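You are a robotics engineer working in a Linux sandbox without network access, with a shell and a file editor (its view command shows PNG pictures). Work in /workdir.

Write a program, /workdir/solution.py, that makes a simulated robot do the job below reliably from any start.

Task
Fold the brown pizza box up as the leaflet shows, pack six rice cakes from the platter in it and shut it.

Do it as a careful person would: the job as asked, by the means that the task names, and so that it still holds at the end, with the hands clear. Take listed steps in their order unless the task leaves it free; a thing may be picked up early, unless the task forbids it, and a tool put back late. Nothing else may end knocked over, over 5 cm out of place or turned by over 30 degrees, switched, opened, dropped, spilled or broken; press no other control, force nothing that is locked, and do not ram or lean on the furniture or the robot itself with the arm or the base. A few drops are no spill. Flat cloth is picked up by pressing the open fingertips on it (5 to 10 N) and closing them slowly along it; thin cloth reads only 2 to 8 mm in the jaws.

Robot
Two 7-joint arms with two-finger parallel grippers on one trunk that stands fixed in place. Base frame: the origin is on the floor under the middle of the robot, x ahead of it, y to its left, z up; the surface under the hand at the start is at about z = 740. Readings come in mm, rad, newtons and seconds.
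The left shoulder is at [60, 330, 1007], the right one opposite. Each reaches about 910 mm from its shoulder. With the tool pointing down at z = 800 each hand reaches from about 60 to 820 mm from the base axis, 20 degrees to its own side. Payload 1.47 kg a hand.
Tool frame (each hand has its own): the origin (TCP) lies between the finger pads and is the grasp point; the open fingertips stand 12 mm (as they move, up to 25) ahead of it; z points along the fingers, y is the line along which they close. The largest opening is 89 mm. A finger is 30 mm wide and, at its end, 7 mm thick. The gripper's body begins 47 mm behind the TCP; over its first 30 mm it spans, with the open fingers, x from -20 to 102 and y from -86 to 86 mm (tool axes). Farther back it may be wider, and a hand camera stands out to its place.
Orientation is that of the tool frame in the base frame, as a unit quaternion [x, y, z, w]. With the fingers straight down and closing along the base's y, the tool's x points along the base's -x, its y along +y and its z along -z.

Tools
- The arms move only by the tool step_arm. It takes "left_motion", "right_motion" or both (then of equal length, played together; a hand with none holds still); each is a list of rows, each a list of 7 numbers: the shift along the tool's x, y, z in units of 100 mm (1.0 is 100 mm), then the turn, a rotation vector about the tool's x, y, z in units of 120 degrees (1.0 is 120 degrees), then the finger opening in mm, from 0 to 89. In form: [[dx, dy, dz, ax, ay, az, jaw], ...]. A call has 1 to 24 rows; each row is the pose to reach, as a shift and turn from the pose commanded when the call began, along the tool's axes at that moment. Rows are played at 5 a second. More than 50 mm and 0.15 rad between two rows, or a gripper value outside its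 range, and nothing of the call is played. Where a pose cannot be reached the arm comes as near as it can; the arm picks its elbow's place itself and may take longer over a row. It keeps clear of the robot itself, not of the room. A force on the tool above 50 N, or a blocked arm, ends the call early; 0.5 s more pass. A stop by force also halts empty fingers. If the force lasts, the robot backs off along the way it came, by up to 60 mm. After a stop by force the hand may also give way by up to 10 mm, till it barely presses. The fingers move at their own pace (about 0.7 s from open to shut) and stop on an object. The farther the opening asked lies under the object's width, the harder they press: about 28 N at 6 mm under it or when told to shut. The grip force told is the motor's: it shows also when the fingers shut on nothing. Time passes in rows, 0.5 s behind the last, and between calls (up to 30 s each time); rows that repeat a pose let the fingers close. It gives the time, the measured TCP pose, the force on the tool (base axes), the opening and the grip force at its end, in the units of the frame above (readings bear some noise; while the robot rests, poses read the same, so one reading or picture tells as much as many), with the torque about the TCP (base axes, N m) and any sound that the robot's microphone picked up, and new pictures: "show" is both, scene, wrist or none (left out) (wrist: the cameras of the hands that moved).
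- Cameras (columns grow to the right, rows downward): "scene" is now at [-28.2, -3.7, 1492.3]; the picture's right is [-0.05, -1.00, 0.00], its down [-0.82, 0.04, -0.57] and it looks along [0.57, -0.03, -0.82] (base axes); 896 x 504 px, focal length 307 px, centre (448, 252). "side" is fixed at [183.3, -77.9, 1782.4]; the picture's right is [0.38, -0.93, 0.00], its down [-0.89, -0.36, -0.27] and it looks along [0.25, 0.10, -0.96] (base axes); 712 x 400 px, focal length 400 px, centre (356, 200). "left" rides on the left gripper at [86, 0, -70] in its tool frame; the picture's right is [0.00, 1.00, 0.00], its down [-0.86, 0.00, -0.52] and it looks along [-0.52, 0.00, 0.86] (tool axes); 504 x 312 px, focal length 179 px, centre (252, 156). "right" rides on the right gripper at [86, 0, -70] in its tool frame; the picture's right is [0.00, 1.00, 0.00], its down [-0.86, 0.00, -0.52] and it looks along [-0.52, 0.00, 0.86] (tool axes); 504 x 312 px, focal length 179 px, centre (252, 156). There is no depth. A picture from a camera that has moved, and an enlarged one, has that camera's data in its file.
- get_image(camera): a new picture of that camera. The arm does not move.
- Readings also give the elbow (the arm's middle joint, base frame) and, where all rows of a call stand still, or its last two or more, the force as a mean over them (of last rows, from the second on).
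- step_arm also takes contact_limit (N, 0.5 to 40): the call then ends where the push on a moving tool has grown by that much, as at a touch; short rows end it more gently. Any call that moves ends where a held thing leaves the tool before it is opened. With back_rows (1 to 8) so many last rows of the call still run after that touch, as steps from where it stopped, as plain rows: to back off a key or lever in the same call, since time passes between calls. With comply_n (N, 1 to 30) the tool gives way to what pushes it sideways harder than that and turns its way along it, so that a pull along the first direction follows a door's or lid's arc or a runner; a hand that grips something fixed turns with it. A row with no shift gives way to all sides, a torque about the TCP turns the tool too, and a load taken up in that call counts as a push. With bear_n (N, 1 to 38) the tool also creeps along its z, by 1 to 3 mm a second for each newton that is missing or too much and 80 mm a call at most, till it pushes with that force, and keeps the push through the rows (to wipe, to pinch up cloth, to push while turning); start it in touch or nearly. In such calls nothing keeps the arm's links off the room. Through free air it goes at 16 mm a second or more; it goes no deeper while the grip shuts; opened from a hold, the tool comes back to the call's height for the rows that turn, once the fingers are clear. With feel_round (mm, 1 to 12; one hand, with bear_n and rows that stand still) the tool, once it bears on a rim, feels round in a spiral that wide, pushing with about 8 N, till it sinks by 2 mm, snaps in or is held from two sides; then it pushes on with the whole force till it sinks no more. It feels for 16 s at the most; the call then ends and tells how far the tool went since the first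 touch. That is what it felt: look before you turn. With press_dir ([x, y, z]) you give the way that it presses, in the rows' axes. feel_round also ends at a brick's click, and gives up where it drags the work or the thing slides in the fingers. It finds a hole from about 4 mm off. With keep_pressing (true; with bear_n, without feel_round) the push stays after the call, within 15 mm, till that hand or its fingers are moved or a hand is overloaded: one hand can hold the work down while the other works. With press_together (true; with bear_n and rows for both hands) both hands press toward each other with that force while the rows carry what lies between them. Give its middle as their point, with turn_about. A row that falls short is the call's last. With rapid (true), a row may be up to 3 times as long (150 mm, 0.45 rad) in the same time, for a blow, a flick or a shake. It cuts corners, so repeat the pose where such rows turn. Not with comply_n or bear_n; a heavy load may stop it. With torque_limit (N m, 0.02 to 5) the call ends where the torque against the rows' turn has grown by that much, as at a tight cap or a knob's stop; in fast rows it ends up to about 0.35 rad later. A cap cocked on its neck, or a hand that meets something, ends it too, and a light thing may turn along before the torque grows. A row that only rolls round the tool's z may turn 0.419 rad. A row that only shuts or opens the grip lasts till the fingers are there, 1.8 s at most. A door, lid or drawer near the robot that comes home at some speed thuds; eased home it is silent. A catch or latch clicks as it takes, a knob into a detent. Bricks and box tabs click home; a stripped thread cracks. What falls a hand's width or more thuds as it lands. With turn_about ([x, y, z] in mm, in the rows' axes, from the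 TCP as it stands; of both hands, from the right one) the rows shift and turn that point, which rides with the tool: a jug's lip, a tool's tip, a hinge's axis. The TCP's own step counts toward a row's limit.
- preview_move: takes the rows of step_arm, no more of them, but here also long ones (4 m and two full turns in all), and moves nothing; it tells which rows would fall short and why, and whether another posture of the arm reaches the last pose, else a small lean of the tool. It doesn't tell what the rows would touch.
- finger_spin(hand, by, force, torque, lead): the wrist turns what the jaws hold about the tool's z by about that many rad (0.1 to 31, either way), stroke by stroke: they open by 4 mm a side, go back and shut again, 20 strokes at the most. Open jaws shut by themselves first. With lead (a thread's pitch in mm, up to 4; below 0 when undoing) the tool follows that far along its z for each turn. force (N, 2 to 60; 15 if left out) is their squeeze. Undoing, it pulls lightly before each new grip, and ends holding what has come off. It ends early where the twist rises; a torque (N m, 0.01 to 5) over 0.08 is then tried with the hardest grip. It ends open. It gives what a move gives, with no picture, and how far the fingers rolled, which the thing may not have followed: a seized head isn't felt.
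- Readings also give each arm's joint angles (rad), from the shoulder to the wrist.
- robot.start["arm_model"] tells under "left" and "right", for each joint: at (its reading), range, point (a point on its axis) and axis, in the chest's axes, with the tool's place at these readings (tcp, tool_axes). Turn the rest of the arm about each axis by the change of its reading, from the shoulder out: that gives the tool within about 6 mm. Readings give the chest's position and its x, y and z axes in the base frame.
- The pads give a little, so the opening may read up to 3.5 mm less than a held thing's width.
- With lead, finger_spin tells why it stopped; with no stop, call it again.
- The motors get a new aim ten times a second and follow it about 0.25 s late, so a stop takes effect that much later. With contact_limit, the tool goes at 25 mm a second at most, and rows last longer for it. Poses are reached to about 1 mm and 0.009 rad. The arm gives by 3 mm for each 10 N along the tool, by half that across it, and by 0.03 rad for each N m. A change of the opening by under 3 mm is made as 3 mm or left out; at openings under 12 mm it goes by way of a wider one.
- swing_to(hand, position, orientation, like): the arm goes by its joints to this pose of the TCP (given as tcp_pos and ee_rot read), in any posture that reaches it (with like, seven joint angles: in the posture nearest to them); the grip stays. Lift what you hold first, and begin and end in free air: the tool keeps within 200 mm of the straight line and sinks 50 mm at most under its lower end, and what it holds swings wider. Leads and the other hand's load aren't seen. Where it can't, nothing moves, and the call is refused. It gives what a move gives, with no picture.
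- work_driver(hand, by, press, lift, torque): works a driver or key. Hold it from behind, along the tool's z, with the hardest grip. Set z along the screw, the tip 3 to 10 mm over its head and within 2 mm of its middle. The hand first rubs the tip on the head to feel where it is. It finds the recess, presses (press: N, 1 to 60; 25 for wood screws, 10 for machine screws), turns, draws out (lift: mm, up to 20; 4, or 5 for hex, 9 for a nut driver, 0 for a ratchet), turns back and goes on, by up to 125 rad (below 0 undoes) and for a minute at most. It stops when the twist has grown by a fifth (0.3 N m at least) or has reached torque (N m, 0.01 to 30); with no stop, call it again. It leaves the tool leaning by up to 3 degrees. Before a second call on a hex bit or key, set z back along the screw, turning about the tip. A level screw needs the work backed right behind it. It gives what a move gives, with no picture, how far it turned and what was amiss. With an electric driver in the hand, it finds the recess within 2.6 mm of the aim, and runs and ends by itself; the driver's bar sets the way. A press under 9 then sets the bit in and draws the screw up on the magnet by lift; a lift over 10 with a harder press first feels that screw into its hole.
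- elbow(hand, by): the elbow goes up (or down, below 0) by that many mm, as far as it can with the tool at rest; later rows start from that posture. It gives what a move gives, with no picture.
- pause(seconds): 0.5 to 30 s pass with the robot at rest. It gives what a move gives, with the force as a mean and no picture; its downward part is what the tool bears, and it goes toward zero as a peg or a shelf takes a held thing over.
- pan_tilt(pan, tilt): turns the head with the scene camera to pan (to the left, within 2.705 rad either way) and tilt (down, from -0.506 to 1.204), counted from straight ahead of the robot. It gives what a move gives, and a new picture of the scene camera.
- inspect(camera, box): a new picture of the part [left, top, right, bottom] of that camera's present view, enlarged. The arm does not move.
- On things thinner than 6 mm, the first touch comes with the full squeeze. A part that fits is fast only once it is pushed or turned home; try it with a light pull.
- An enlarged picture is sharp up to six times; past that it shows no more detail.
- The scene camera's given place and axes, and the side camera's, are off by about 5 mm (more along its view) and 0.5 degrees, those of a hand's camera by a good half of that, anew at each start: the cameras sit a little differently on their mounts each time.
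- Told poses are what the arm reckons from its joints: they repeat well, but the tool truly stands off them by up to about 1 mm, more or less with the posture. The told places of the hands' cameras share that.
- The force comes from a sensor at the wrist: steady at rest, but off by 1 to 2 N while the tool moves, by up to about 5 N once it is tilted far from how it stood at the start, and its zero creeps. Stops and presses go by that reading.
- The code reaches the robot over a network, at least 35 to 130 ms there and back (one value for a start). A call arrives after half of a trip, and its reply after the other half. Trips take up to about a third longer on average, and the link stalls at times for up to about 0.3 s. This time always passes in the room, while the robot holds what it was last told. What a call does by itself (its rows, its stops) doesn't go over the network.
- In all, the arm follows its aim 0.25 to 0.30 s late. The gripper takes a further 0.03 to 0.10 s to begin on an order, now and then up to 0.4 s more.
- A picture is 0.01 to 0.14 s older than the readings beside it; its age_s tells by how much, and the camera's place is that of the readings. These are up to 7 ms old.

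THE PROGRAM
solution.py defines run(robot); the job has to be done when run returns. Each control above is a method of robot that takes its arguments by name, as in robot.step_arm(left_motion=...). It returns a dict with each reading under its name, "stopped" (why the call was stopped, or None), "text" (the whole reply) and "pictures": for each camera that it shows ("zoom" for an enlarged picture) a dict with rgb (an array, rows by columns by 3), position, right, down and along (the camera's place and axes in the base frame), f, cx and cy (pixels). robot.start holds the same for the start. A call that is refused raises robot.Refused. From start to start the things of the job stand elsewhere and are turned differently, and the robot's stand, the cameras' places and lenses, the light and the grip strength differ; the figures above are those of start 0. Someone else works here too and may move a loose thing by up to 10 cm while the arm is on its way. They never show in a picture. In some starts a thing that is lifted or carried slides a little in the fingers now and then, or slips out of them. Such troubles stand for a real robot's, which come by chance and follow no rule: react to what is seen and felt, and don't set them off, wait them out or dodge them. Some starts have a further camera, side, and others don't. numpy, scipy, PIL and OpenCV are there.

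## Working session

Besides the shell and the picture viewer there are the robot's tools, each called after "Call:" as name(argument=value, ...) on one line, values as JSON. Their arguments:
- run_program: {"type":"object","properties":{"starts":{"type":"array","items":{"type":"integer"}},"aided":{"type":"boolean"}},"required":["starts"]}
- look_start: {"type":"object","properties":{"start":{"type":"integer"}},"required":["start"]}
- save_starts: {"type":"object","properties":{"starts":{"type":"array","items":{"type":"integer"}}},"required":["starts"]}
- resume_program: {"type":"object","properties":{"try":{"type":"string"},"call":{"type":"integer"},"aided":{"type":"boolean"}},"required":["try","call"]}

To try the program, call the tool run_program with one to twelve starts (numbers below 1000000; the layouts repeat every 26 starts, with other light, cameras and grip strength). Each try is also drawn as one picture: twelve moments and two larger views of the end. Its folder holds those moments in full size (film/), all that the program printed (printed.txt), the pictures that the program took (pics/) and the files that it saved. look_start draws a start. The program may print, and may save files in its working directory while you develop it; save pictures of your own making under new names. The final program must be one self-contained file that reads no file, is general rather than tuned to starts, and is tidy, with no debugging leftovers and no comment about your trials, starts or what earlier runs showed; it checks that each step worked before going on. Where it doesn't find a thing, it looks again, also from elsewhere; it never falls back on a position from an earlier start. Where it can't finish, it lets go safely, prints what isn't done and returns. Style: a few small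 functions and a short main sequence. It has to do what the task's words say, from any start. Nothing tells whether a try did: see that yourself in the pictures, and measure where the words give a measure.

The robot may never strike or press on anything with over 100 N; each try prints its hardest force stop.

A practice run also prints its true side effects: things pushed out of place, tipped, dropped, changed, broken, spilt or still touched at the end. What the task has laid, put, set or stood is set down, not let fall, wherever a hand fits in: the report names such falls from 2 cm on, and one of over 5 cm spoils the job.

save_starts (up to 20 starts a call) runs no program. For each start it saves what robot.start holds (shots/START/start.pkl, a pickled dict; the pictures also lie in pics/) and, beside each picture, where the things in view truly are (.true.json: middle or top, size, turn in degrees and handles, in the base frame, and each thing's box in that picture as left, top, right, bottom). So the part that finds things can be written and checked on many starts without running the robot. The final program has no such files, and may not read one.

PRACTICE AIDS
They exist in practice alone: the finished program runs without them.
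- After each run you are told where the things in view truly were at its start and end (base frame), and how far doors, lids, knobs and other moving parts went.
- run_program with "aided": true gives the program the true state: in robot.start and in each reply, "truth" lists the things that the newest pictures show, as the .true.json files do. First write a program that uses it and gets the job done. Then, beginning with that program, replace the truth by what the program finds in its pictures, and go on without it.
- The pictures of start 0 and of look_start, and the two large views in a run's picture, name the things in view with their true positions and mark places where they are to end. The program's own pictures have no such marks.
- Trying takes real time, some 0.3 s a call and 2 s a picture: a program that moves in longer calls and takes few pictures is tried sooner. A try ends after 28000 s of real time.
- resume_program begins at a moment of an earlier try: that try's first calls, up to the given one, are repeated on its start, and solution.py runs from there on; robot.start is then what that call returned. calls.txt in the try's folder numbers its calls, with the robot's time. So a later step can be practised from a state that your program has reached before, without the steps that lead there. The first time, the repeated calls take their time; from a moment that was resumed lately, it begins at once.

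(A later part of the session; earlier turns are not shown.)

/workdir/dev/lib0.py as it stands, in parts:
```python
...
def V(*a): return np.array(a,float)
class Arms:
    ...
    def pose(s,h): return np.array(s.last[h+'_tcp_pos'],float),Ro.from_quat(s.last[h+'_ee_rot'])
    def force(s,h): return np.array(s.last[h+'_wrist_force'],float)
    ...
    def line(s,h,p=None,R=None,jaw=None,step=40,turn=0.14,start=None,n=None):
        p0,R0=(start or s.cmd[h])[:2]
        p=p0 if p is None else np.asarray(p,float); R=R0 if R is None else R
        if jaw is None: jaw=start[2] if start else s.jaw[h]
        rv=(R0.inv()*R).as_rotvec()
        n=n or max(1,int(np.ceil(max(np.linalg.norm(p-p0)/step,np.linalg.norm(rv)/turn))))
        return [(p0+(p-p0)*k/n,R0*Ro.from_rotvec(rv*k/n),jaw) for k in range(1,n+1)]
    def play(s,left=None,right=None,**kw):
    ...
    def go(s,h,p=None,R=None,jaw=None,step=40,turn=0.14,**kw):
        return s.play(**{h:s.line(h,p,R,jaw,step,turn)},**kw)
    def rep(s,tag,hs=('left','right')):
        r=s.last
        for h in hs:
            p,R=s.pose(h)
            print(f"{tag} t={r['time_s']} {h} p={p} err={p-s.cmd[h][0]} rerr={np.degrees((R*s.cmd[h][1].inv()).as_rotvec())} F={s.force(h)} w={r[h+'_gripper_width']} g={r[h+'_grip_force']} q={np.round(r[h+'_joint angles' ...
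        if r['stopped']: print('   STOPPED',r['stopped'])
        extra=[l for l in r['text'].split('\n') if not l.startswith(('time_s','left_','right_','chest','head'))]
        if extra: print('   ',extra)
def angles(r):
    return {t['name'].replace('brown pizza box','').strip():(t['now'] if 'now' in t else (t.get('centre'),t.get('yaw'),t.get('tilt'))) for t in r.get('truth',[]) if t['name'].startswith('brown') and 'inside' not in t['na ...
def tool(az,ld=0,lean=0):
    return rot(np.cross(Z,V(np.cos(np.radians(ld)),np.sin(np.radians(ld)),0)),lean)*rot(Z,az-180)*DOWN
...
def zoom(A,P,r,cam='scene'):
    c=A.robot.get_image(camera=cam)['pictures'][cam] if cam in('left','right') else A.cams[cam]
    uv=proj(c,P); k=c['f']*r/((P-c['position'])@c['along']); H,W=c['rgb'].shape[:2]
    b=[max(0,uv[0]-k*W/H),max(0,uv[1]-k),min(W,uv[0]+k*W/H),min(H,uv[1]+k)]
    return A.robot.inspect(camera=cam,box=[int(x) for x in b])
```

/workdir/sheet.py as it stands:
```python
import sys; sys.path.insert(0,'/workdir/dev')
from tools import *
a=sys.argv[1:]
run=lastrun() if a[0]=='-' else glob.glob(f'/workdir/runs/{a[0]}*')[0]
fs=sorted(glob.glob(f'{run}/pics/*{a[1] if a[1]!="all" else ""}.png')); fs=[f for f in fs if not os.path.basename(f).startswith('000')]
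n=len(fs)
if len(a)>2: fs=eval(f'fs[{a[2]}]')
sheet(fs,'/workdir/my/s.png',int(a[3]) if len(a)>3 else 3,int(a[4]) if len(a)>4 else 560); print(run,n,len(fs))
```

View /workdir/my/s.png

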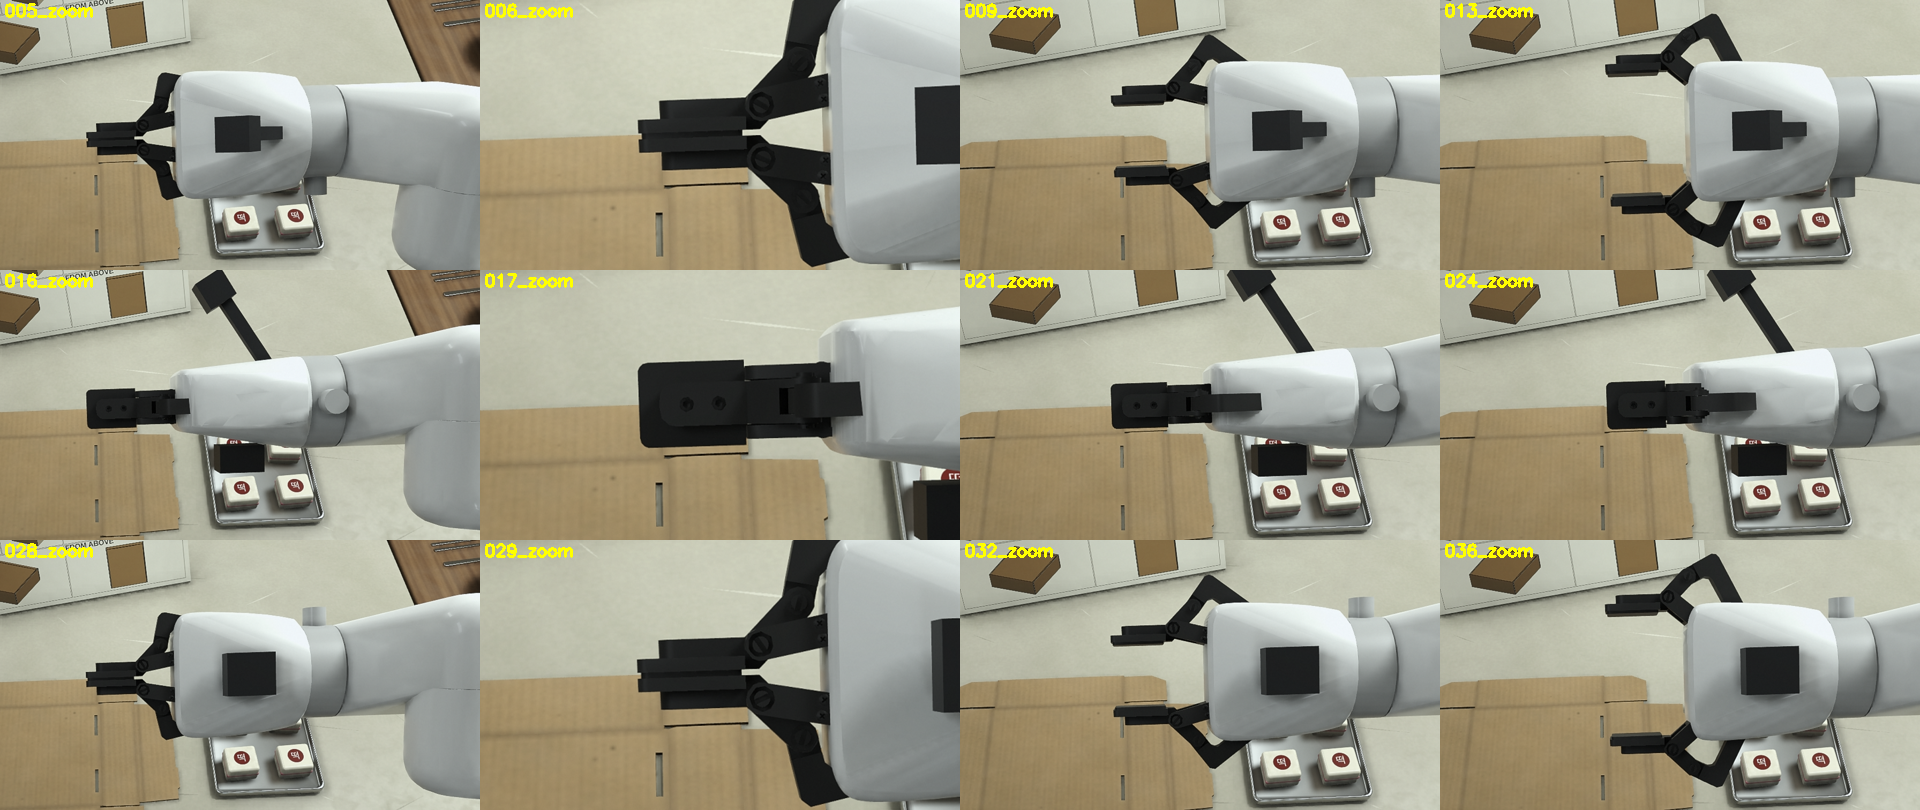

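```bash
cd /workdir; cat >> dev/lib0.py <<'EOF'
def tip(w): return np.interp(w,[0,15,30,45,60,75,89],[24.2,24.9,24.8,23.4,20.7,17,12.1])
def at(P,R,w,s=0,x=0,out=0):
    """pose that puts the tip edge of finger s (inner face, or out mm outside it) at P"""
    return (np.asarray(P,float)-R.apply([x,s*(w/2+out),tip(w)]),R,w)
def spin(A,h,az0,az1,p1=None):
    p0=A.cmd[h][0]; p1=p0 if p1 is None else p1
    n=int(max(abs(az1-az0)/8,np.linalg.norm(p1-p0)/45))+1
    return [(p0+(p1-p0)*k/n,tool(az0+(az1-az0)*k/n),A.jaw[h]) for k in range(1,n+1)]
def dense(A,h,poses,step=40,turn=0.14):
    out=[]; s=(*A.cmd[h],A.jaw[h])
    for q in poses:
        out+=A.line(h,*q,step=step,turn=turn,start=s); s=q
    return out
def to(A,h,*poses,step=40,turn=0.14,**kw): return A.play(**{h:dense(A,h,poses,step,turn)},**kw)
def state(A,P,r=150,cam='scene',tag=''):
    a=angles(zoom(A,P,r,cam)); print(tag,'ANG',a); return a
def brief(A,tag,h):
    p,R=A.pose(h); r=A.last
    print(f"{tag} {h[0]} p={p} e={p-A.cmd[h][0]} F={A.force(h)} w={r[h+'_gripper_width']} g={r[h+'_grip_force']}",('STOP '+r['stopped'][:90]) if r['stopped'] else '',[l[:200] for l in r['text'].split('\n') if not l.startswith(('time_s','left_','right_','chest','head','left joints','right joints','stopped'))] or '')
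EOF
cat > dev/e3.py <<'EOF'
def run(robot):
    A=Arms(robot); A.cams=dict(robot.start['pictures'])
    B=V(463.3,116.7,740)
    A.play(left=spin(A,'left',180,360,V(450,250,950)),right=spin(A,'right',180,-90,V(380,-150,950)))
    A.rep('spun')
    RL=tool(360,60,25)
    to(A,'left',at(B+V(20,70,30),RL,0))
    to(A,'left',at(B+V(20,70,-5),RL,0),step=5,contact_limit=3); brief(A,'touch','left')
    A.go('left',A.cmd['left'][0]-Z*8); brief(A,'press','left')
    w=50; R=tool(-90,180,7); v=-30
    to(A,'right',at(B+V(-143,v,60),R,w,1),at(B+V(-143,v,10),R,w,1)); A.rep('above')
    to(A,'right',at(B+V(-143,v,-3),R,w,1),step=2,contact_limit=2); brief(A,'touch','right')
    p=A.cmd['right'][0]+Z*0.3
    A.go('right',p); brief(A,'up','right')
    A.go('right',p+X*12,step=2,contact_limit=3); brief(A,'edge','right')
    p=A.cmd['right'][0]; print('hook',p+R.apply([0,w/2,tip(w)])-B)
    A.go('right',p+X*1); brief(A,'pre','right')
    state(A,B+V(-90,0,20),100,'side')
    for th in (3,6,10,15,20,30,40,50,60):
        t=np.radians(th)
        A.go('right',p+V(1+50*(1-np.cos(t))-1.5*np.sin(t),0,50*np.sin(t)),step=3); brief(A,f'th{th}','right')
        if th in (10,30,60): state(A,B+V(-90,0,20),100,'side')
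    for th in (60,75,90,105,120,135):
        t=np.radians(th)
        to(A,'right',at(B+V(-86.5-42*np.cos(t)-1.5*np.sin(t),v,1.5+42*np.sin(t)-1.5*np.cos(t)),R,w,1),step=5); brief(A,f'th{th}','right')
        state(A,B+V(-90,0,20),100,'side',f'at{th}')
        p=A.cmd['right'][0]
        A.go('right',p+V(-40,0,-10 if th<100 else 0),step=8); brief(A,'rel','right')
        state(A,B+V(-90,0,20),100,'side',f'rel{th}')
EOF
cat dev/lib0.py dev/e3.py > solution.py
```

```text
(no output)
```

Call:
run_program(starts=[0], aided=true)

```text
start 0: the program ran to its end; ended at 59 s after 47 calls; force stops 0; side effects: gift box is still touched; picture: runs/006_start0/film.png
truly, at the start (base frame, mm): brown pizza box middle [463.0, 117.0, 741.0], turned 0.0 degrees; rice cake middle [500.0, -242.0, 758.0], turned -94.0 degrees; brown pizza box inside top [463.0, 118.0, 743.0], turned 0.0 degrees; rice cake middle [500.0, -168.0, 758.0], turned -94.0 degrees; rice cake middle [575.0, -168.0, 758.0], turned -89.0 degrees; rice cake middle [425.0, -242.0, 758.0], turned -87.0 degrees; rice cake middle [575.0, -242.0, 758.0], turned -89.0 degrees; rice cake middle [425.0, -168.0, 758.0], turned -87.0 degrees; brown pizza box left side middle [352.0, 117.0, 741.0], turned to 0.0 degrees (shut 90.0, open 0.0); platter middle [500.0, -205.0, 746.0], turned -90.0 degrees; brown pizza box left front ear middle [352.0, -1.0, 741.0], turned to -0.0 degrees (shut 90.0, open 0.0); brown pizza box front wall middle [463.0, 0.0, 741.0], turned to -0.0 degrees (shut 90.0, open 0.0); brown pizza box wall top middle [463.0, -29.0, 741.0], turned to -0.0 degrees (shut 90.0, open 0.0); brown pizza box inner wall middle [463.0, -56.0, 741.0], turned to 0.0 degrees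 (shut 90.0, open 0.0); brown pizza box left back ear middle [352.0, 233.0, 741.0], turned to 0.0 degrees (shut 90.0, open 0.0); brown pizza box back wall middle [463.0, 233.0, 741.0], turned to -0.0 degrees (shut 90.0, open 0.0)
truly, at the end (base frame, mm): brown pizza box middle [464.0, 117.0, 741.0], turned 0.0 degrees; rice cake middle [500.0, -242.0, 758.0], turned -94.0 degrees; brown pizza box inside top [464.0, 118.0, 743.0], turned 0.0 degrees; rice cake middle [500.0, -168.0, 758.0], turned -94.0 degrees; rice cake middle [575.0, -168.0, 758.0], turned -89.0 degrees; rice cake middle [425.0, -242.0, 758.0], turned -87.0 degrees; rice cake middle [575.0, -242.0, 758.0], turned -89.0 degrees; rice cake middle [425.0, -168.0, 758.0], turned -87.0 degrees; brown pizza box back wall middle [464.0, 233.0, 741.0], turned to 0.0 degrees (shut 90.0, open 0.0); brown pizza box left side middle [352.0, 117.0, 741.0], turned to -0.0 degrees (shut 90.0, open 0.0); brown pizza box right back ear middle [575.0, 233.0, 742.0], turned to 0.0 degrees (shut 90.0, open 0.0); brown pizza box left front ear middle [352.0, -1.0, 742.0], turned to -0.0 degrees (shut 90.0, open 0.0); brown pizza box right side middle [575.0, 116.0, 742.0], turned to 0.0 degrees (shut 90.0, open 0.0); brown pizza box front wall middle [464.0, 0.0, 741.0], turned to -0.0 degrees (shut 90.0, open 0.0); brown pizza box left back ear middle [353.0, 233.0, 742.0], turned to 0.0 degrees (shut 90.0, open 0.0); brown pizza box wall top middle [463.0, -29.0, 741.0], turned to 0.0 degrees (shut 90.0, open 0.0)
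truly, parts that move: brown pizza box left side turns from 90 (shut) to 0 (open) degrees: 0 at the start, 0 to 0 on the way, -0 at the end; brown pizza box left front ear turns from 90 (shut) to 0 (open) degrees: -0 at the start, -0 to -0 on the way, -0 at the end; brown pizza box front wall turns from 90 (shut) to 0 (open) degrees: -0 at the start, -0 to -0 on the way, -0 at the end; brown pizza box wall top turns from 90 (shut) to 0 (open) degrees: -0 at the start, -0 to -0 on the way, 0 at the end; brown pizza box inner wall turns from 90 (shut) to 0 (open) degrees: 0 at the start, 0 to 0 on the way, 0 at the end; brown pizza box left back ear turns from 90 (shut) to 0 (open) degrees: 0 at the start, 0 to 0 on the way, 0 at the end; brown pizza box back wall turns from 90 (shut) to 0 (open) degrees: -0 at the start, -0 to -0 on the way, 0 at the end; brown pizza box lid turns from 90 (shut) to 0 (open) degrees: 0 at the start, 0 to 0 on the way, -0 at the end
64.0, 117.0, 741.0], 0.0, 0), 'back wall': 0.0, 'left side': 0.0, 'right back ear': 0.0, 'left front ear': -0.0, 'right side': 0.0, 'left back ear': 0.0, 'lid': -0.0, 'front wall': -0.0}
th90 r p=[396.8  86.4 808.1] e=[-0.6 -0.3 -0.8] F=[-0.1  0.1  0. ] w=50.0 g=0.1  
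at90 ANG {'': ([464.0, 117.0, 741.0], 0.0, 0), 'back wall': 0.0, 'left side': 0.0, 'right back ear': 0.0, 'left front ear': -0.0, 'right side': 0.0, 'front wall': -0.0, 'left back ear': 0.0, 'wall top': 0.0}
rel r p=[357.4  86.4 798. ] e=[ 0.  -0.3 -0.9] F=[-0.4 -0.3 -0.2] w=50.0 g=0.1  
rel90 ANG {'': ([464.0, 117.0, 741.0], 0.0, 0), 'back wall': 0.0, 'left side': 0.0, 'right back ear': 0.0, 'left front ear': -0.0, 'right side': 0.0, 'left back ear': 0.0, 'front wall': -0.0, 'lid': -0.0}
th105 r p=[408.2  86.9 808.1] e=[-0.1  0.2  0.3] F=[ 0.3 -0.4  0. ] w=50.0 g=0.1  
at105 ANG {'': ([464.0, 117.0, 741.0], 0.0, 0), 'back wall': 0.0, 'left side': 0.0, 'right back ear': 0.0, 'right side': 0.0, 'front wall': -0.0, 'left front ear': -0.0, 'wall top': 0.0, 'left back ear': 0.0}
rel r p=[368.3  86.4 807.9] e=[ 0.  -0.3  0.1] F=[ 0.1 -0.1 -0.1] w=50.0 g=0.0  
rel105 ANG {'': ([464.0, 117.0, 741.0], 0.0, 0), 'back wall': 0.0, 'left side': 0.0, 'right back ear': 0.0, 'left front ear': -0.0, 'right side': 0.0, 'left back ear': 0.0, 'front wall': -0.0, 'lid': -0.0}
th120 r p=[418.3  87.3 803.3] e=[-0.3  0.6 -0.7] F=[-0.2 -0.2  0. ] w=50.0 g=0.0  
at120 ANG {'': ([464.0, 117.0, 741.0], 0.0, 0), 'back wall': 0.0, 'left side': 0.0, 'right back ear': 0.0, 'front wall': -0.0, 'right side': 0.0, 'left front ear': -0.0, 'wall top': 0.0, 'left back ear': 0.0}
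rel r p=[378.   86.6 803.4] e=[-0.6 -0.1 -0.6] F=[ 0.1 -0.2  0. ] w=50.0 g=0.1  
rel120 ANG {'': ([464.0, 117.0, 741.0], 0.0, 0), 'back wall': 0.0, 'left side': 0.0, 'right back ear': 0.0, 'left front ear': -0.0, 'right side': 0.0, 'front wall': -0.0, 'left back ear': 0.0, 'lid': -0.0}
th135 r p=[427.7  86.9 797.9] e=[0.2 0.2 0.3] F=[-0.2 -0.1  0. ] w=50.0 g=0.1  
at135 ANG {'': ([464.0, 117.0, 741.0], 0.0, 0), 'back wall': 0.0, 'right back ear': 0.0, 'left side': -0.0, 'front wall': -0.0, 'right side': 0.0, 'left front ear': -0.0, 'wall top': 0.0, 'left back ear': 0.0}
rel r p=[387.1  87.  797.2] e=[-0.4  0.3 -0.4] F=[0.  0.1 0. ] w=50.0 g=0.0  
rel135 ANG {'': ([464.0, 117.0, 741.0], 0.0, 0), 'back wall': 0.0, 'left side': -0.0, 'right back ear': 0.0, 'left front ear': -0.0, 'right side': 0.0, 'front wall': -0.0, 'left back ear': 0.0, 'wall top': 0.0}
```

```bash
cd /workdir; cat > pr.sh <<'EOF'
#!/bin/bash
d=${1:--}; if [ "$d" = "-" ]; then d=$(ls -d /workdir/runs/* | tail -1); else d=$(ls -d /workdir/runs/$d*|head -1); fi
grep -v "joints allow" $d/printed.txt | cut -c1-${2:-330}
EOF
chmod +x pr.sh; ./pr.sh; python3 sheet.py - zoom : 4 480
```

```text
spun t=8.1 left p=[449.7 250.1 950.1] err=[-0.3  0.1  0.1] rerr=[ 0.   0.1 -0.2] F=[-0.2  0.   0.1] w=88.7 g=0.1 q=[0.07, -0.22, 0.13, 2.32, 0.03, 1.04, 0.17]
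spun t=8.1 right p=[ 380.1 -149.8  950.3] err=[0.1 0.2 0.3] rerr=[-0.2 -0.  -0.2] F=[ 0.2  0.1 -0.2] w=88.7 g=0.1 q=[0.36, -0.33, 0.14, 2.42, 0.05, 1.05, 2.05]
touch l p=[488.4 195.5 769.2] e=[0. 0. 0.] F=[0.1 0.  1.1] w=0.0 g=22.9 STOP stopped in row 7 (left hand): the force on the tool changed by as much as was asked; the c 
press l p=[488.5 195.6 767.9] e=[0.1 0.1 6.7] F=[-4.8  1.2 14.7] w=0.0 g=22.9  
above t=15.6 left p=[488.7 195.6 767.9] err=[0.3 0.1 6.7] rerr=[-0.2 -0.4 -0.1] F=[-4.5  1.2 14.6] w=0.0 g=22.6 q=[0.03, 0.39, 0.12, 2.17, 0.51, 0.81, -0.26]
above t=15.6 right p=[343.5  85.9 775.6] err=[ 1.1 -0.8  0.2] rerr=[-0.2 -0.1 -0.2] F=[ 0.2 -0.3 -0.5] w=50.0 g=0.1 q=[0.65, 0.41, 0.34, 2.15, -0.45, 0.58, 2.92]
touch r p=[344.   86.3 766. ] e=[0. 0. 0.] F=[ 0.5 -0.2  0. ] w=50.0 g=0.0 STOP stopped in row 7 (right hand): the force on the tool changed by as much as was asked; the  
up r p=[342.5  86.4 766.2] e=[-1.5  0.1 -0.1] F=[ 0.1  0.  -0.1] w=50.0 g=0.2  
edge r p=[346.2  86.3 766.1] e=[0. 0. 0.] F=[ 0.4 -0.4 -0.1] w=50.0 g=0.1 STOP stopped in row 4 (right hand): the force on the tool changed by as much as was asked; the  
hook [-139.2  -30.4    0.7]
pre r p=[347.   86.3 766.1] e=[-0.2  0.   0. ] F=[ 0.  -0.1 -0.2] w=50.0 g=0.0  
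 ANG {'': ([464.0, 117.0, 741.0], 0.0, 0), 'left side': 0.0, 'back wall': 0.0, 'left front ear': 0.0, 'right back ear': 0.0, 'right side': 0.0, 'left back ear': 0.0, 'front wall': -0.0, 'lid': -0.0}
th3 r p=[347.   86.1 768. ] e=[-0.2 -0.2 -0.7] F=[ 0.1 -0.4 -0.4] w=50.0 g=0.1  
th6 r p=[347.1  86.2 770.6] e=[-0.2 -0.1 -0.7] F=[-0.2 -0.4 -0.3] w=50.0 g=0.1  
th10 r p=[347.5  86.4 774. ] e=[-0.2  0.1 -0.8] F=[ 0.1 -0.4 -0.1] w=50.0 g=0.0  
 ANG {'': ([464.0, 117.0, 741.0], 0.0, 0), 'left side': 0.0, 'back wall': 0.0, 'left front ear': 0.0, 'right back ear': 0.0, 'right side': 0.0, 'left back ear': 0.0, 'front wall': -0.0, 'lid': -0.0}
th15 r p=[348.4  86.2 778.3] e=[-0.1 -0.1 -0.7] F=[-0.4 -0.2 -0.3] w=50.0 g=0.0  
th20 r p=[349.6  86.3 782.8] e=[-0.1  0.  -0.4] F=[-0.2  0.2  0.1] w=50.0 g=0.2  
th30 r p=[352.9  85.8 790.6] e=[-0.2 -0.5 -0.5] F=[ 0.2 -0.4 -0.2] w=50.0 g=0.0  
 ANG {'': ([464.0, 117.0, 741.0], 0.0, 0), 'back wall': 0.0, 'left side': 0.0, 'right back ear': 0.0, 'left front ear': -0.0, 'right side': 0.0, 'left back ear': 0.0, 'front wall': -0.0, 'lid': -0.0}
th40 r p=[357.9  86.1 798. ] e=[-0.  -0.2 -0.2] F=[ 0.  -0.3  0.1] w=50.0 g=0.0  
th50 r p=[363.7  86.7 804.6] e=[-0.2  0.4  0.2] F=[-0.1 -0.4  0.5] w=50.0 g=0.1  
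th60 r p=[370.9  85.9 808.5] e=[-0.  -0.4 -0.9] F=[ 0.1 -0.3  0.1] w=50.0 g=0.0  
 ANG {'': ([464.0, 117.0, 741.0], 0.0, 0), 'back wall': 0.0, 'left side': 0.0, 'right back ear': 0.0, 'left front ear': -0.0, 'right side': 0.0, 'front wall': -0.0, 'left back ear': 0.0, 'lid': -0.0}
th60 r p=[376.3  87.2 802.1] e=[-0.3  0.5 -0.4] F=[ 0.  -0.1 -0.4] w=50.0 g=0.1  
at60 ANG {'': ([464.0, 117.0, 741.0], 0.0, 0), 'back wall': 0.0, 'left side': 0.0, 'right back ear': 0.0, 'left front ear': -0.0, 'right side': 0.0, 'front wall': -0.0, 'left back ear': 0.0, 'lid': -0.0}
rel r p=[336.1  86.8 792.5] e=[-0.5  0.1 -0. ] F=[ 0.2 -0.2  0.1] w=50.0 g=0.0  
rel60 ANG {'': ([464.0, 117.0, 741.0], 0.0, 0), 'back wall': 0.0, 'left side': 0.0, 'right back ear': 0.0, 'left front ear': -0.0, 'right side': 0.0, 'left back ear': 0.0, 'lid': -0.0, 'front wall': -0.0}
th75 r p=[386.6  86.5 807.1] e=[ 0.  -0.2  0. ] F=[0. 0. 0.] w=50.0 g=0.0  
at75 ANG {'': ([464.0, 117.0, 741.0], 0.0, 0), 'back wall': 0.0, 'left side': 0.0, 'right back ear': 0.0, 'left front ear': -0.0, 'right side': 0.0, 'front wall': -0.0, 'left back ear': 0.0, 'wall top': 0.0}
rel r p=[346.   86.1 796.6] e=[-0.6 -0.6 -0.5] F=[-0.1  0.2  0. ] w=50.0 g=0.0  
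rel75 ANG {'': ([464.0, 117.0, 741.0], 0.0, 0), 'back wall': 0.0, 'left side': 0.0, 'right back ear': 0.0, 'left front ear': -0.0, 'right side': 0.0, 'left back ear': 0.0, 'lid': -0.0, 'front wall': -0.0}
th90 r p=[396.8  86.4 808.1] e=[-0.6 -0.3 -0.8] F=[-0.1  0.1  0. ] w=50.0 g=0.1  
at90 ANG {'': ([464.0, 117.0, 741.0], 0.0, 0), 'back wall': 0.0, 'left side': 0.0, 'right back ear': 0.0, 'left front ear': -0.0, 'right side': 0.0, 'front wall': -0.0, 'left back ear': 0.0, 'wall top': 0.0}
rel r p=[357.4  86.4 798. ] e=[ 0.  -0.3 -0.9] F=[-0.4 -0.3 -0.2] w=50.0 g=0.1  
rel90 ANG {'': ([464.0, 117.0, 741.0], 0.0, 0), 'back wall': 0.0, 'left side': 0.0, 'right back ear': 0.0, 'left front ear': -0.0, 'right side': 0.0, 'left back ear': 0.0, 'front wall': -0.0, 'lid': -0.0}
th105 r p=[408.2  86.9 808.1] e=[-0.1  0.2  0.3] F=[ 0.3 -0.4  0. ] w=50.0 g=0.1  
at105 ANG {'': ([464.0, 117.0, 741.0], 0.0, 0), 'back wall': 0.0, 'left side': 0.0, 'right back ear': 0.0, 'right side': 0.0, 'front wall': -0.0, 'left front ear': -0.0, 'wall top': 0.0, 'left back ear': 0.0}
rel r p=[368.3  86.4 807.9] e=[ 0.  -0.3  0.1] F=[ 0.1 -0.1 -0.1] w=50.0 g=0.0  
rel105 ANG {'': ([464.0, 117.0, 741.0], 0.0, 0), 'back wall': 0.0, 'left side': 0.0, 'right back ear': 0.0, 'left front ear': -0.0, 'right side': 0.0, 'left back ear': 0.0, 'front wall': -0.0, 'lid': -0.0}
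th120 r p=[418.3  87.3 803.3] e=[-0.3  0.6 -0.7] F=[-0.2 -0.2  0. ] w=50.0 g=0.0  
at120 ANG {'': ([464.0, 117.0, 741.0], 0.0, 0), 'back wall': 0.0, 'left side': 0.0, 'right back ear': 0.0, 'front wall': -0.0, 'right side': 0.0, 'left front ear': -0.0, 'wall top': 0.0, 'left back ear': 0.0}
rel r p=[378.   86.6 803.4] e=[-0.6 -0.1 -0.6] F=[ 0.1 -0.2  0. ] w=50.0 g=0.1  
rel120 ANG {'': ([464.0, 117.0, 741.0], 0.0, 0), 'back wall': 0.0, 'left side': 0.0, 'right back ear': 0.0, 'left front ear': -0.0, 'right side': 0.0, 'front wall': -0.0, 'left back ear': 0.0, 'lid': -0.0}
th135 r p=[427.7  86.9 797.9] e=[0.2 0.2 0.3] F=[-0.2 -0.1  0. ] w=50.0 g=0.1  
at135 ANG {'': ([464.0, 117.0, 741.0], 0.0, 0), 'back wall': 0.0, 'right back ear': 0.0, 'left side': -0.0, 'front wall': -0.0, 'right side': 0.0, 'left front ear': -0.0, 'wall top': 0.0, 'left back ear': 0.0}
rel r p=[387.1  87.  797.2] e=[-0.4  0.3 -0.4] F=[0.  0.1 0. ] w=50.0 g=0.0  
rel135 ANG {'': ([464.0, 117.0, 741.0], 0.0, 0), 'back wall': 0.0, 'left side': -0.0, 'right back ear': 0.0, 'left front ear': -0.0, 'right side': 0.0, 'front wall': -0.0, 'left back ear': 0.0, 'wall top': 0.0}
/workdir/runs/006_start0 16 16
```

View /workdir/my/s.png

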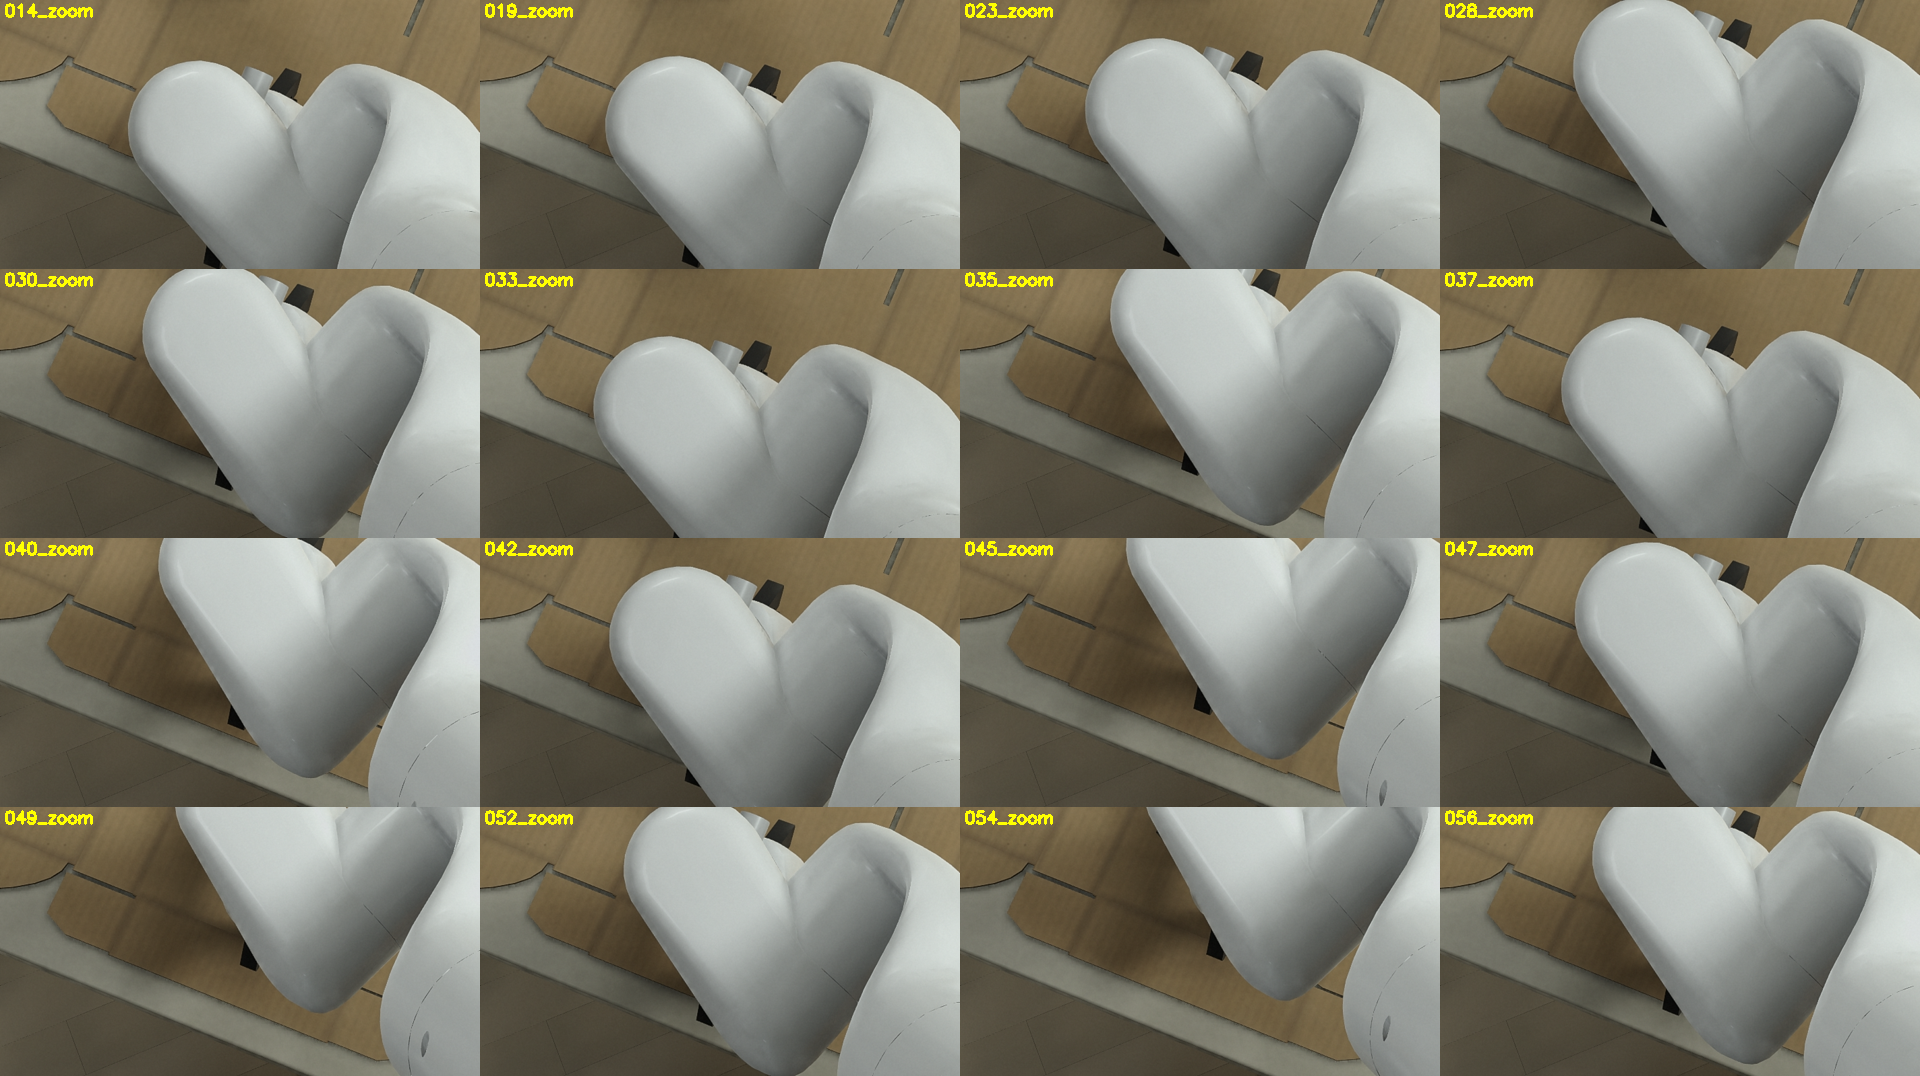

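```bash
cd /workdir; cat >> dev/lib0.py <<'EOF'
_log=open('log.txt','w')
import builtins
def print(*a,**k): builtins.print(*a,file=_log,flush=True)
SHORT={'left side':'nS','right side':'fS','left front ear':'nFE','right front ear':'fFE','left back ear':'nBE','right back ear':'fBE','front wall':'FW','wall top':'WT','inner wall':'IW','back wall':'BW','lid':'LID','lid flap':'FL','left lid wing':'nW','right lid wing':'fW','':'box'}
def angles(r):
    d={}
    for t in r.get('truth',[]):
        if t['name'].startswith('brown') and 'inside' not in t['name']:
            d[SHORT[t['name'][15:].strip()]]=t['now'] if 'now' in t else (t.get('centre'),t.get('yaw'),t.get('tilt'))
    return d
def fmt(a): return ' '.join(f'{k}={v:.0f}' if k!='box' else f'box={v}' for k,v in sorted(a.items()))
def state(A,P,r=150,cam='scene',tag=''):
    a=angles(zoom(A,P,r,cam)); print('    ',tag,fmt(a)); return a
def pic(A,cam,tag=''):
    a=angles(A.robot.get_image(camera=cam)); print('    ',tag,fmt(a)); return a
EOF
cat > pr.sh <<'EOF'
#!/bin/bash
d=${1:--}; if [ "$d" = "-" ]; then d=$(ls -d /workdir/runs/* | tail -1); else d=$(ls -d /workdir/runs/$d*|head -1); fi
grep -v "joints allow" $d/log.txt | cut -c1-${2:-260}
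EOF
cat > dev/e3.py <<'EOF'
def run(robot):
    A=Arms(robot); A.cams=dict(robot.start['pictures'])
    B=V(463.3,116.7,740)
    A.play(left=spin(A,'left',180,360,V(450,250,950)),right=spin(A,'right',180,-90,V(380,-150,950)))
    RL=tool(360,60,25)
    to(A,'left',at(B+V(20,70,30),RL,0))
    to(A,'left',at(B+V(20,70,-5),RL,0),step=5,contact_limit=3)
    A.go('left',A.cmd['left'][0]-Z*8); brief(A,'press','left')
    w=50; R=tool(-90,180,7); v=-30
    to(A,'right',at(B+V(-143,v,60),R,w,1),at(B+V(-143,v,10),R,w,1))
    for u,z in [(-143,3),(-143,1.5),(-143,1),(-140,1),(-138,1),(-137,1),(-136,1),(-135,1),(-134,1)]:
        to(A,'right',at(B+V(u,v,z),R,w,1)); brief(A,f'{u} {z}','right')
    p=A.cmd['right'][0]
    pic(A,'right')
    for th in (3,6,10,15,20,30,40,50,60):
        t=np.radians(th)
        A.go('right',p+V(50*(1-np.cos(t))-1.5*np.sin(t),0,50*np.sin(t)),step=3); brief(A,f'th{th}','right')
        if th in (10,30,60): pic(A,'right')
    for th in (60,75,90,105,120,135):
        t=np.radians(th)
        to(A,'right',at(B+V(-86.5-42*np.cos(t)-1.5*np.sin(t),v,1.5+42*np.sin(t)-1.5*np.cos(t)),R,w,1),step=5); brief(A,f'th{th}','right')
        pic(A,'right',f'at{th}')
        p=A.cmd['right'][0]
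        A.go('right',p+V(-35,0,-10 if th<100 else 0),step=8); brief(A,'rel','right')
        pic(A,'right',f'rel{th}')
EOF
cat dev/lib0.py dev/e3.py > solution.py
```

```text
(no output)
```

Call:
run_program(starts=[0], aided=true)

```text
start 0: the program ran to its end; ended at 57 s after 52 calls; force stops 0; side effects: gift box is still touched; picture: runs/007_start0/film.png
truly, at the start (base frame, mm): brown pizza box middle [463.0, 117.0, 741.0], turned 0.0 degrees; rice cake middle [500.0, -242.0, 758.0], turned -94.0 degrees; brown pizza box inside top [463.0, 118.0, 743.0], turned 0.0 degrees; rice cake middle [500.0, -168.0, 758.0], turned -94.0 degrees; rice cake middle [575.0, -168.0, 758.0], turned -89.0 degrees; rice cake middle [425.0, -242.0, 758.0], turned -87.0 degrees; rice cake middle [575.0, -242.0, 758.0], turned -89.0 degrees; rice cake middle [425.0, -168.0, 758.0], turned -87.0 degrees; brown pizza box left side middle [352.0, 117.0, 741.0], turned to 0.0 degrees (shut 90.0, open 0.0); platter middle [500.0, -205.0, 746.0], turned -90.0 degrees; brown pizza box left front ear middle [352.0, -1.0, 741.0], turned to -0.0 degrees (shut 90.0, open 0.0); brown pizza box front wall middle [463.0, 0.0, 741.0], turned to -0.0 degrees (shut 90.0, open 0.0); brown pizza box wall top middle [463.0, -29.0, 741.0], turned to -0.0 degrees (shut 90.0, open 0.0); brown pizza box inner wall middle [463.0, -56.0, 741.0], turned to 0.0 degrees (shut 90.0, open 0.0); brown pizza box left back ear middle [352.0, 233.0, 741.0], turned to 0.0 degrees (shut 90.0, open 0.0); brown pizza box back wall middle [463.0, 233.0, 741.0], turned to -0.0 degrees (shut 90.0, open 0.0)
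truly, at the end (base frame, mm): brown pizza box middle [465.0, 116.0, 741.0], turned 0.0 degrees; rice cake middle [500.0, -242.0, 758.0], turned -94.0 degrees; brown pizza box inside top [465.0, 118.0, 743.0], turned 0.0 degrees; rice cake middle [500.0, -168.0, 758.0], turned -94.0 degrees; rice cake middle [575.0, -168.0, 758.0], turned -89.0 degrees; rice cake middle [425.0, -242.0, 758.0], turned -87.0 degrees; rice cake middle [575.0, -242.0, 758.0], turned -89.0 degrees; rice cake middle [425.0, -168.0, 758.0], turned -87.0 degrees; brown pizza box back wall middle [465.0, 233.0, 741.0], turned to 0.0 degrees (shut 90.0, open 0.0); brown pizza box left side middle [353.0, 117.0, 742.0], turned to 0.0 degrees (shut 90.0, open 0.0); brown pizza box right back ear middle [577.0, 232.0, 742.0], turned to 0.0 degrees (shut 90.0, open 0.0); brown pizza box left front ear middle [353.0, -1.0, 742.0], turned to 0.0 degrees (shut 90.0, open 0.0); brown pizza box right side middle [576.0, 116.0, 741.0], turned to 0.0 degrees (shut 90.0, open 0.0); brown pizza box front wall middle [464.0, 0.0, 742.0], turned to -0.0 degrees (shut 90.0, open 0.0); brown pizza box left back ear middle [354.0, 233.0, 742.0], turned to 0.0 degrees (shut 90.0, open 0.0); brown pizza box wall top middle [464.0, -29.0, 742.0], turned to -0.0 degrees (shut 90.0, open 0.0)
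truly, parts that move: brown pizza box left side turns from 90 (shut) to 0 (open) degrees: 0 at the start, 0 to 0 on the way, 0 at the end; brown pizza box left front ear turns from 90 (shut) to 0 (open) degrees: -0 at the start, -0 to -0 on the way, 0 at the end; brown pizza box front wall turns from 90 (shut) to 0 (open) degrees: -0 at the start, -0 to -0 on the way, -0 at the end; brown pizza box wall top turns from 90 (shut) to 0 (open) degrees: -0 at the start, -0 to -0 on the way, -0 at the end; brown pizza box inner wall turns from 90 (shut) to 0 (open) degrees: 0 at the start, 0 to 0 on the way, 0 at the end; brown pizza box left back ear turns from 90 (shut) to 0 (open) degrees: 0 at the start, 0 to 0 on the way, 0 at the end; brown pizza box back wall turns from 90 (shut) to 0 (open) degrees: -0 at the start, -0 to -0 on the way, 0 at the end; brown pizza box lid turns from 90 (shut) to 0 (open) degrees: 0 at the start, 0 to 0 on the way, -0 at the end
```

```bash
cd /workdir; ./pr.sh; python3 sheet.py - right : 4 400
```

```text
press l p=[488.2 195.8 768.2] e=[-0.6  0.2  6.8] F=[-5.3  1.3 15.2] w=0.0 g=22.2  
-143 3 r p=[343.   86.8 768.8] e=[0.6 0.1 0.4] F=[ 0.6  0.  -0.2] w=50.0 g=0.2  
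-143 1.5 r p=[342.6  86.6 767.5] e=[ 0.2 -0.1  0.6] F=[ 0.3 -0.2 -0.1] w=50.0 g=0.2  
-143 1 r p=[342.3  86.4 766.3] e=[-0.1 -0.3 -0.1] F=[ 0.4 -0.2  0.1] w=50.0 g=0.1  
-140 1 r p=[346.3  86.5 767.1] e=[ 0.9 -0.2  0.7] F=[ 0.1 -0.3  0.1] w=50.0 g=0.2  
-138 1 r p=[348.1  86.4 766.8] e=[ 0.7 -0.3  0.4] F=[-0.2  0.1  0. ] w=50.0 g=0.1  
-137 1 r p=[349.   86.1 766.9] e=[ 0.6 -0.6  0.5] F=[-0.2  0.2  0. ] w=50.0 g=0.0  
-136 1 r p=[349.7  87.2 767.7] e=[0.3 0.5 1.3] F=[-0.3 -0.6  0.8] w=50.0 g=0.6  
-135 1 r p=[350.   87.3 767.6] e=[-0.4  0.6  1.2] F=[-1.7 -0.6  1.9] w=50.3 g=1.1  
-134 1 r p=[351.   87.4 768.3] e=[-0.4  0.7  1.9] F=[-2.2 -0.7  3.3] w=50.3 g=1.6  
      BW=0 FW=-0 LID=-0 box=([464.0, 116.0, 741.0], 0.0, 0) fBE=0 fS=0 nBE=0 nFE=0 nS=-0
th3 r p=[352.   86.  768.8] e=[ 0.6 -0.7 -0.2] F=[-0.2  0.  -0.4] w=50.0 g=0.1  
th6 r p=[351.6  87.  772.5] e=[0.1 0.3 0.9] F=[ 0.1 -0.3 -0.2] w=50.0 g=0.1  
th10 r p=[352.2  86.9 775.5] e=[0.3 0.2 0.4] F=[ 0.  -0.2 -0.2] w=50.0 g=0.0  
      BW=0 FW=-0 LID=-0 box=([464.0, 116.0, 741.0], 0.0, 0) fBE=0 fS=0 nBE=0 nFE=0 nS=-0
th15 r p=[352.8  86.4 779.6] e=[ 0.1 -0.3  0.3] F=[ 0.1 -0.2  0.2] w=50.0 g=0.0  
th20 r p=[354.5  86.3 784.2] e=[ 0.6 -0.4  0.7] F=[ 0.1  0.  -0.2] w=50.0 g=0.1  
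th30 r p=[358.3  86.3 791.9] e=[ 1.  -0.4  0.5] F=[ 0.2 -0.1 -0.1] w=50.0 g=0.0  
      BW=0 FW=-0 LID=-0 box=([464.0, 116.0, 741.0], 0.0, 0) fBE=0 fS=0 nBE=0 nFE=0 nS=-0
th40 r p=[363.2  87.1 799.2] e=[1.1 0.4 0.7] F=[ 0.2 -0.1  0. ] w=50.0 g=0.0  
th50 r p=[368.8  86.6 804.7] e=[ 0.7 -0.1  0. ] F=[0.2 0.2 0.1] w=50.0 g=0.0  
th60 r p=[376.1  86.5 809.6] e=[ 1.  -0.2 -0.1] F=[ 0.   0.  -0.3] w=50.0 g=0.1  
      BW=0 FW=-0 LID=-0 box=([464.0, 116.0, 741.0], 0.0, 0) fBE=0 fS=0 nBE=0 nFE=0 nS=0
th60 r p=[377.5  86.9 802.7] e=[0.9 0.2 0.2] F=[ 0.  -0.5  0. ] w=50.0 g=0.1  
     at60 BW=0 FW=-0 LID=-0 box=([464.0, 116.0, 741.0], 0.0, 0) fBE=0 fS=0 nBE=0 nFE=0 nS=0
rel r p=[342.1  86.4 793.2] e=[ 0.5 -0.3  0.7] F=[ 0.1 -0.6 -0.7] w=50.0 g=0.0  
     rel60 BW=0 FW=-0 LID=-0 box=([464.0, 116.0, 741.0], 0.0, 0) fBE=0 fS=0 nBE=0 nFE=0 nS=0
th75 r p=[387.2  86.2 807.1] e=[ 0.6 -0.5  0. ] F=[-0.1 -0.4 -0.1] w=50.0 g=0.1  
     at75 BW=0 FW=-0 WT=-0 box=([465.0, 116.0, 741.0], 0.0, 0) fBE=0 fS=0 nBE=0 nFE=0 nS=0
rel r p=[351.8  86.7 797.4] e=[0.2 0.  0.3] F=[ 0.1  0.  -0.1] w=50.0 g=0.0  
     rel75 BW=0 FW=-0 LID=-0 box=([465.0, 116.0, 741.0], 0.0, 0) fBE=0 fS=0 nBE=0 nFE=0 nS=0
th90 r p=[397.8  86.3 808.8] e=[ 0.4 -0.4 -0.1] F=[ 0.1 -0.5  0.1] w=50.0 g=0.1  
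     at90 BW=0 FW=-0 WT=-0 box=([465.0, 116.0, 741.0], 0.0, 0) fBE=0 fS=0 nBE=0 nFE=0 nS=0
rel r p=[362.7  86.5 799.4] e=[ 0.3 -0.2  0.5] F=[ 0.   0.1 -0.3] w=50.0 g=0.2  
     rel90 BW=0 FW=-0 LID=-0 box=([465.0, 116.0, 741.0], 0.0, 0) fBE=0 fS=0 nBE=0 nFE=0 nS=0
th105 r p=[408.9  86.  808.3] e=[ 0.6 -0.7  0.5] F=[ 0.   0.1 -0.2] w=50.0 g=0.1  
     at105 BW=0 FW=-0 WT=-0 box=([465.0, 116.0, 741.0], 0.0, 0) fBE=0 fS=0 nBE=0 nFE=0 nS=0
rel r p=[373.6  86.4 808. ] e=[ 0.3 -0.3  0.2] F=[ 0.1 -0.2  0.2] w=50.0 g=0.0  
     rel105 BW=0 FW=-0 LID=-0 box=([465.0, 116.0, 741.0], 0.0, 0) fBE=0 fS=0 nBE=0 nFE=0 nS=0
th120 r p=[419.1  86.3 804.4] e=[ 0.5 -0.4  0.4] F=[-0.1 -0.3  0. ] w=50.0 g=0.1  
     at120 BW=0 FW=-0 WT=-0 box=([465.0, 116.0, 741.0], 0.0, 0) fBE=0 fS=0 nBE=0 nFE=0 nS=0
rel r p=[384.   86.9 804.9] e=[0.4 0.2 0.9] F=[ 0.  -0.3  0. ] w=50.0 g=0.0  
     rel120 BW=0 FW=-0 LID=-0 box=([465.0, 116.0, 741.0], 0.0, 0) fBE=0 fS=0 nBE=0 nFE=0 nS=0
th135 r p=[428.7  86.5 798.1] e=[ 1.2 -0.2  0.5] F=[ 0.  -0.2 -0.1] w=50.0 g=0.1  
     at135 BW=0 FW=-0 WT=-0 box=([465.0, 116.0, 741.0], 0.0, 0) fBE=0 fS=0 nBE=0 nFE=0 nS=0
rel r p=[392.8  86.5 798.1] e=[ 0.3 -0.2  0.5] F=[-0.2 -0.4 -0.2] w=50.0 g=0.1  
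     rel135 BW=0 FW=-0 WT=-0 box=([465.0, 116.0, 741.0], 0.0, 0) fBE=0 fS=0 nBE=0 nFE=0 nS=0
/workdir/runs/007_start0 16 16
```

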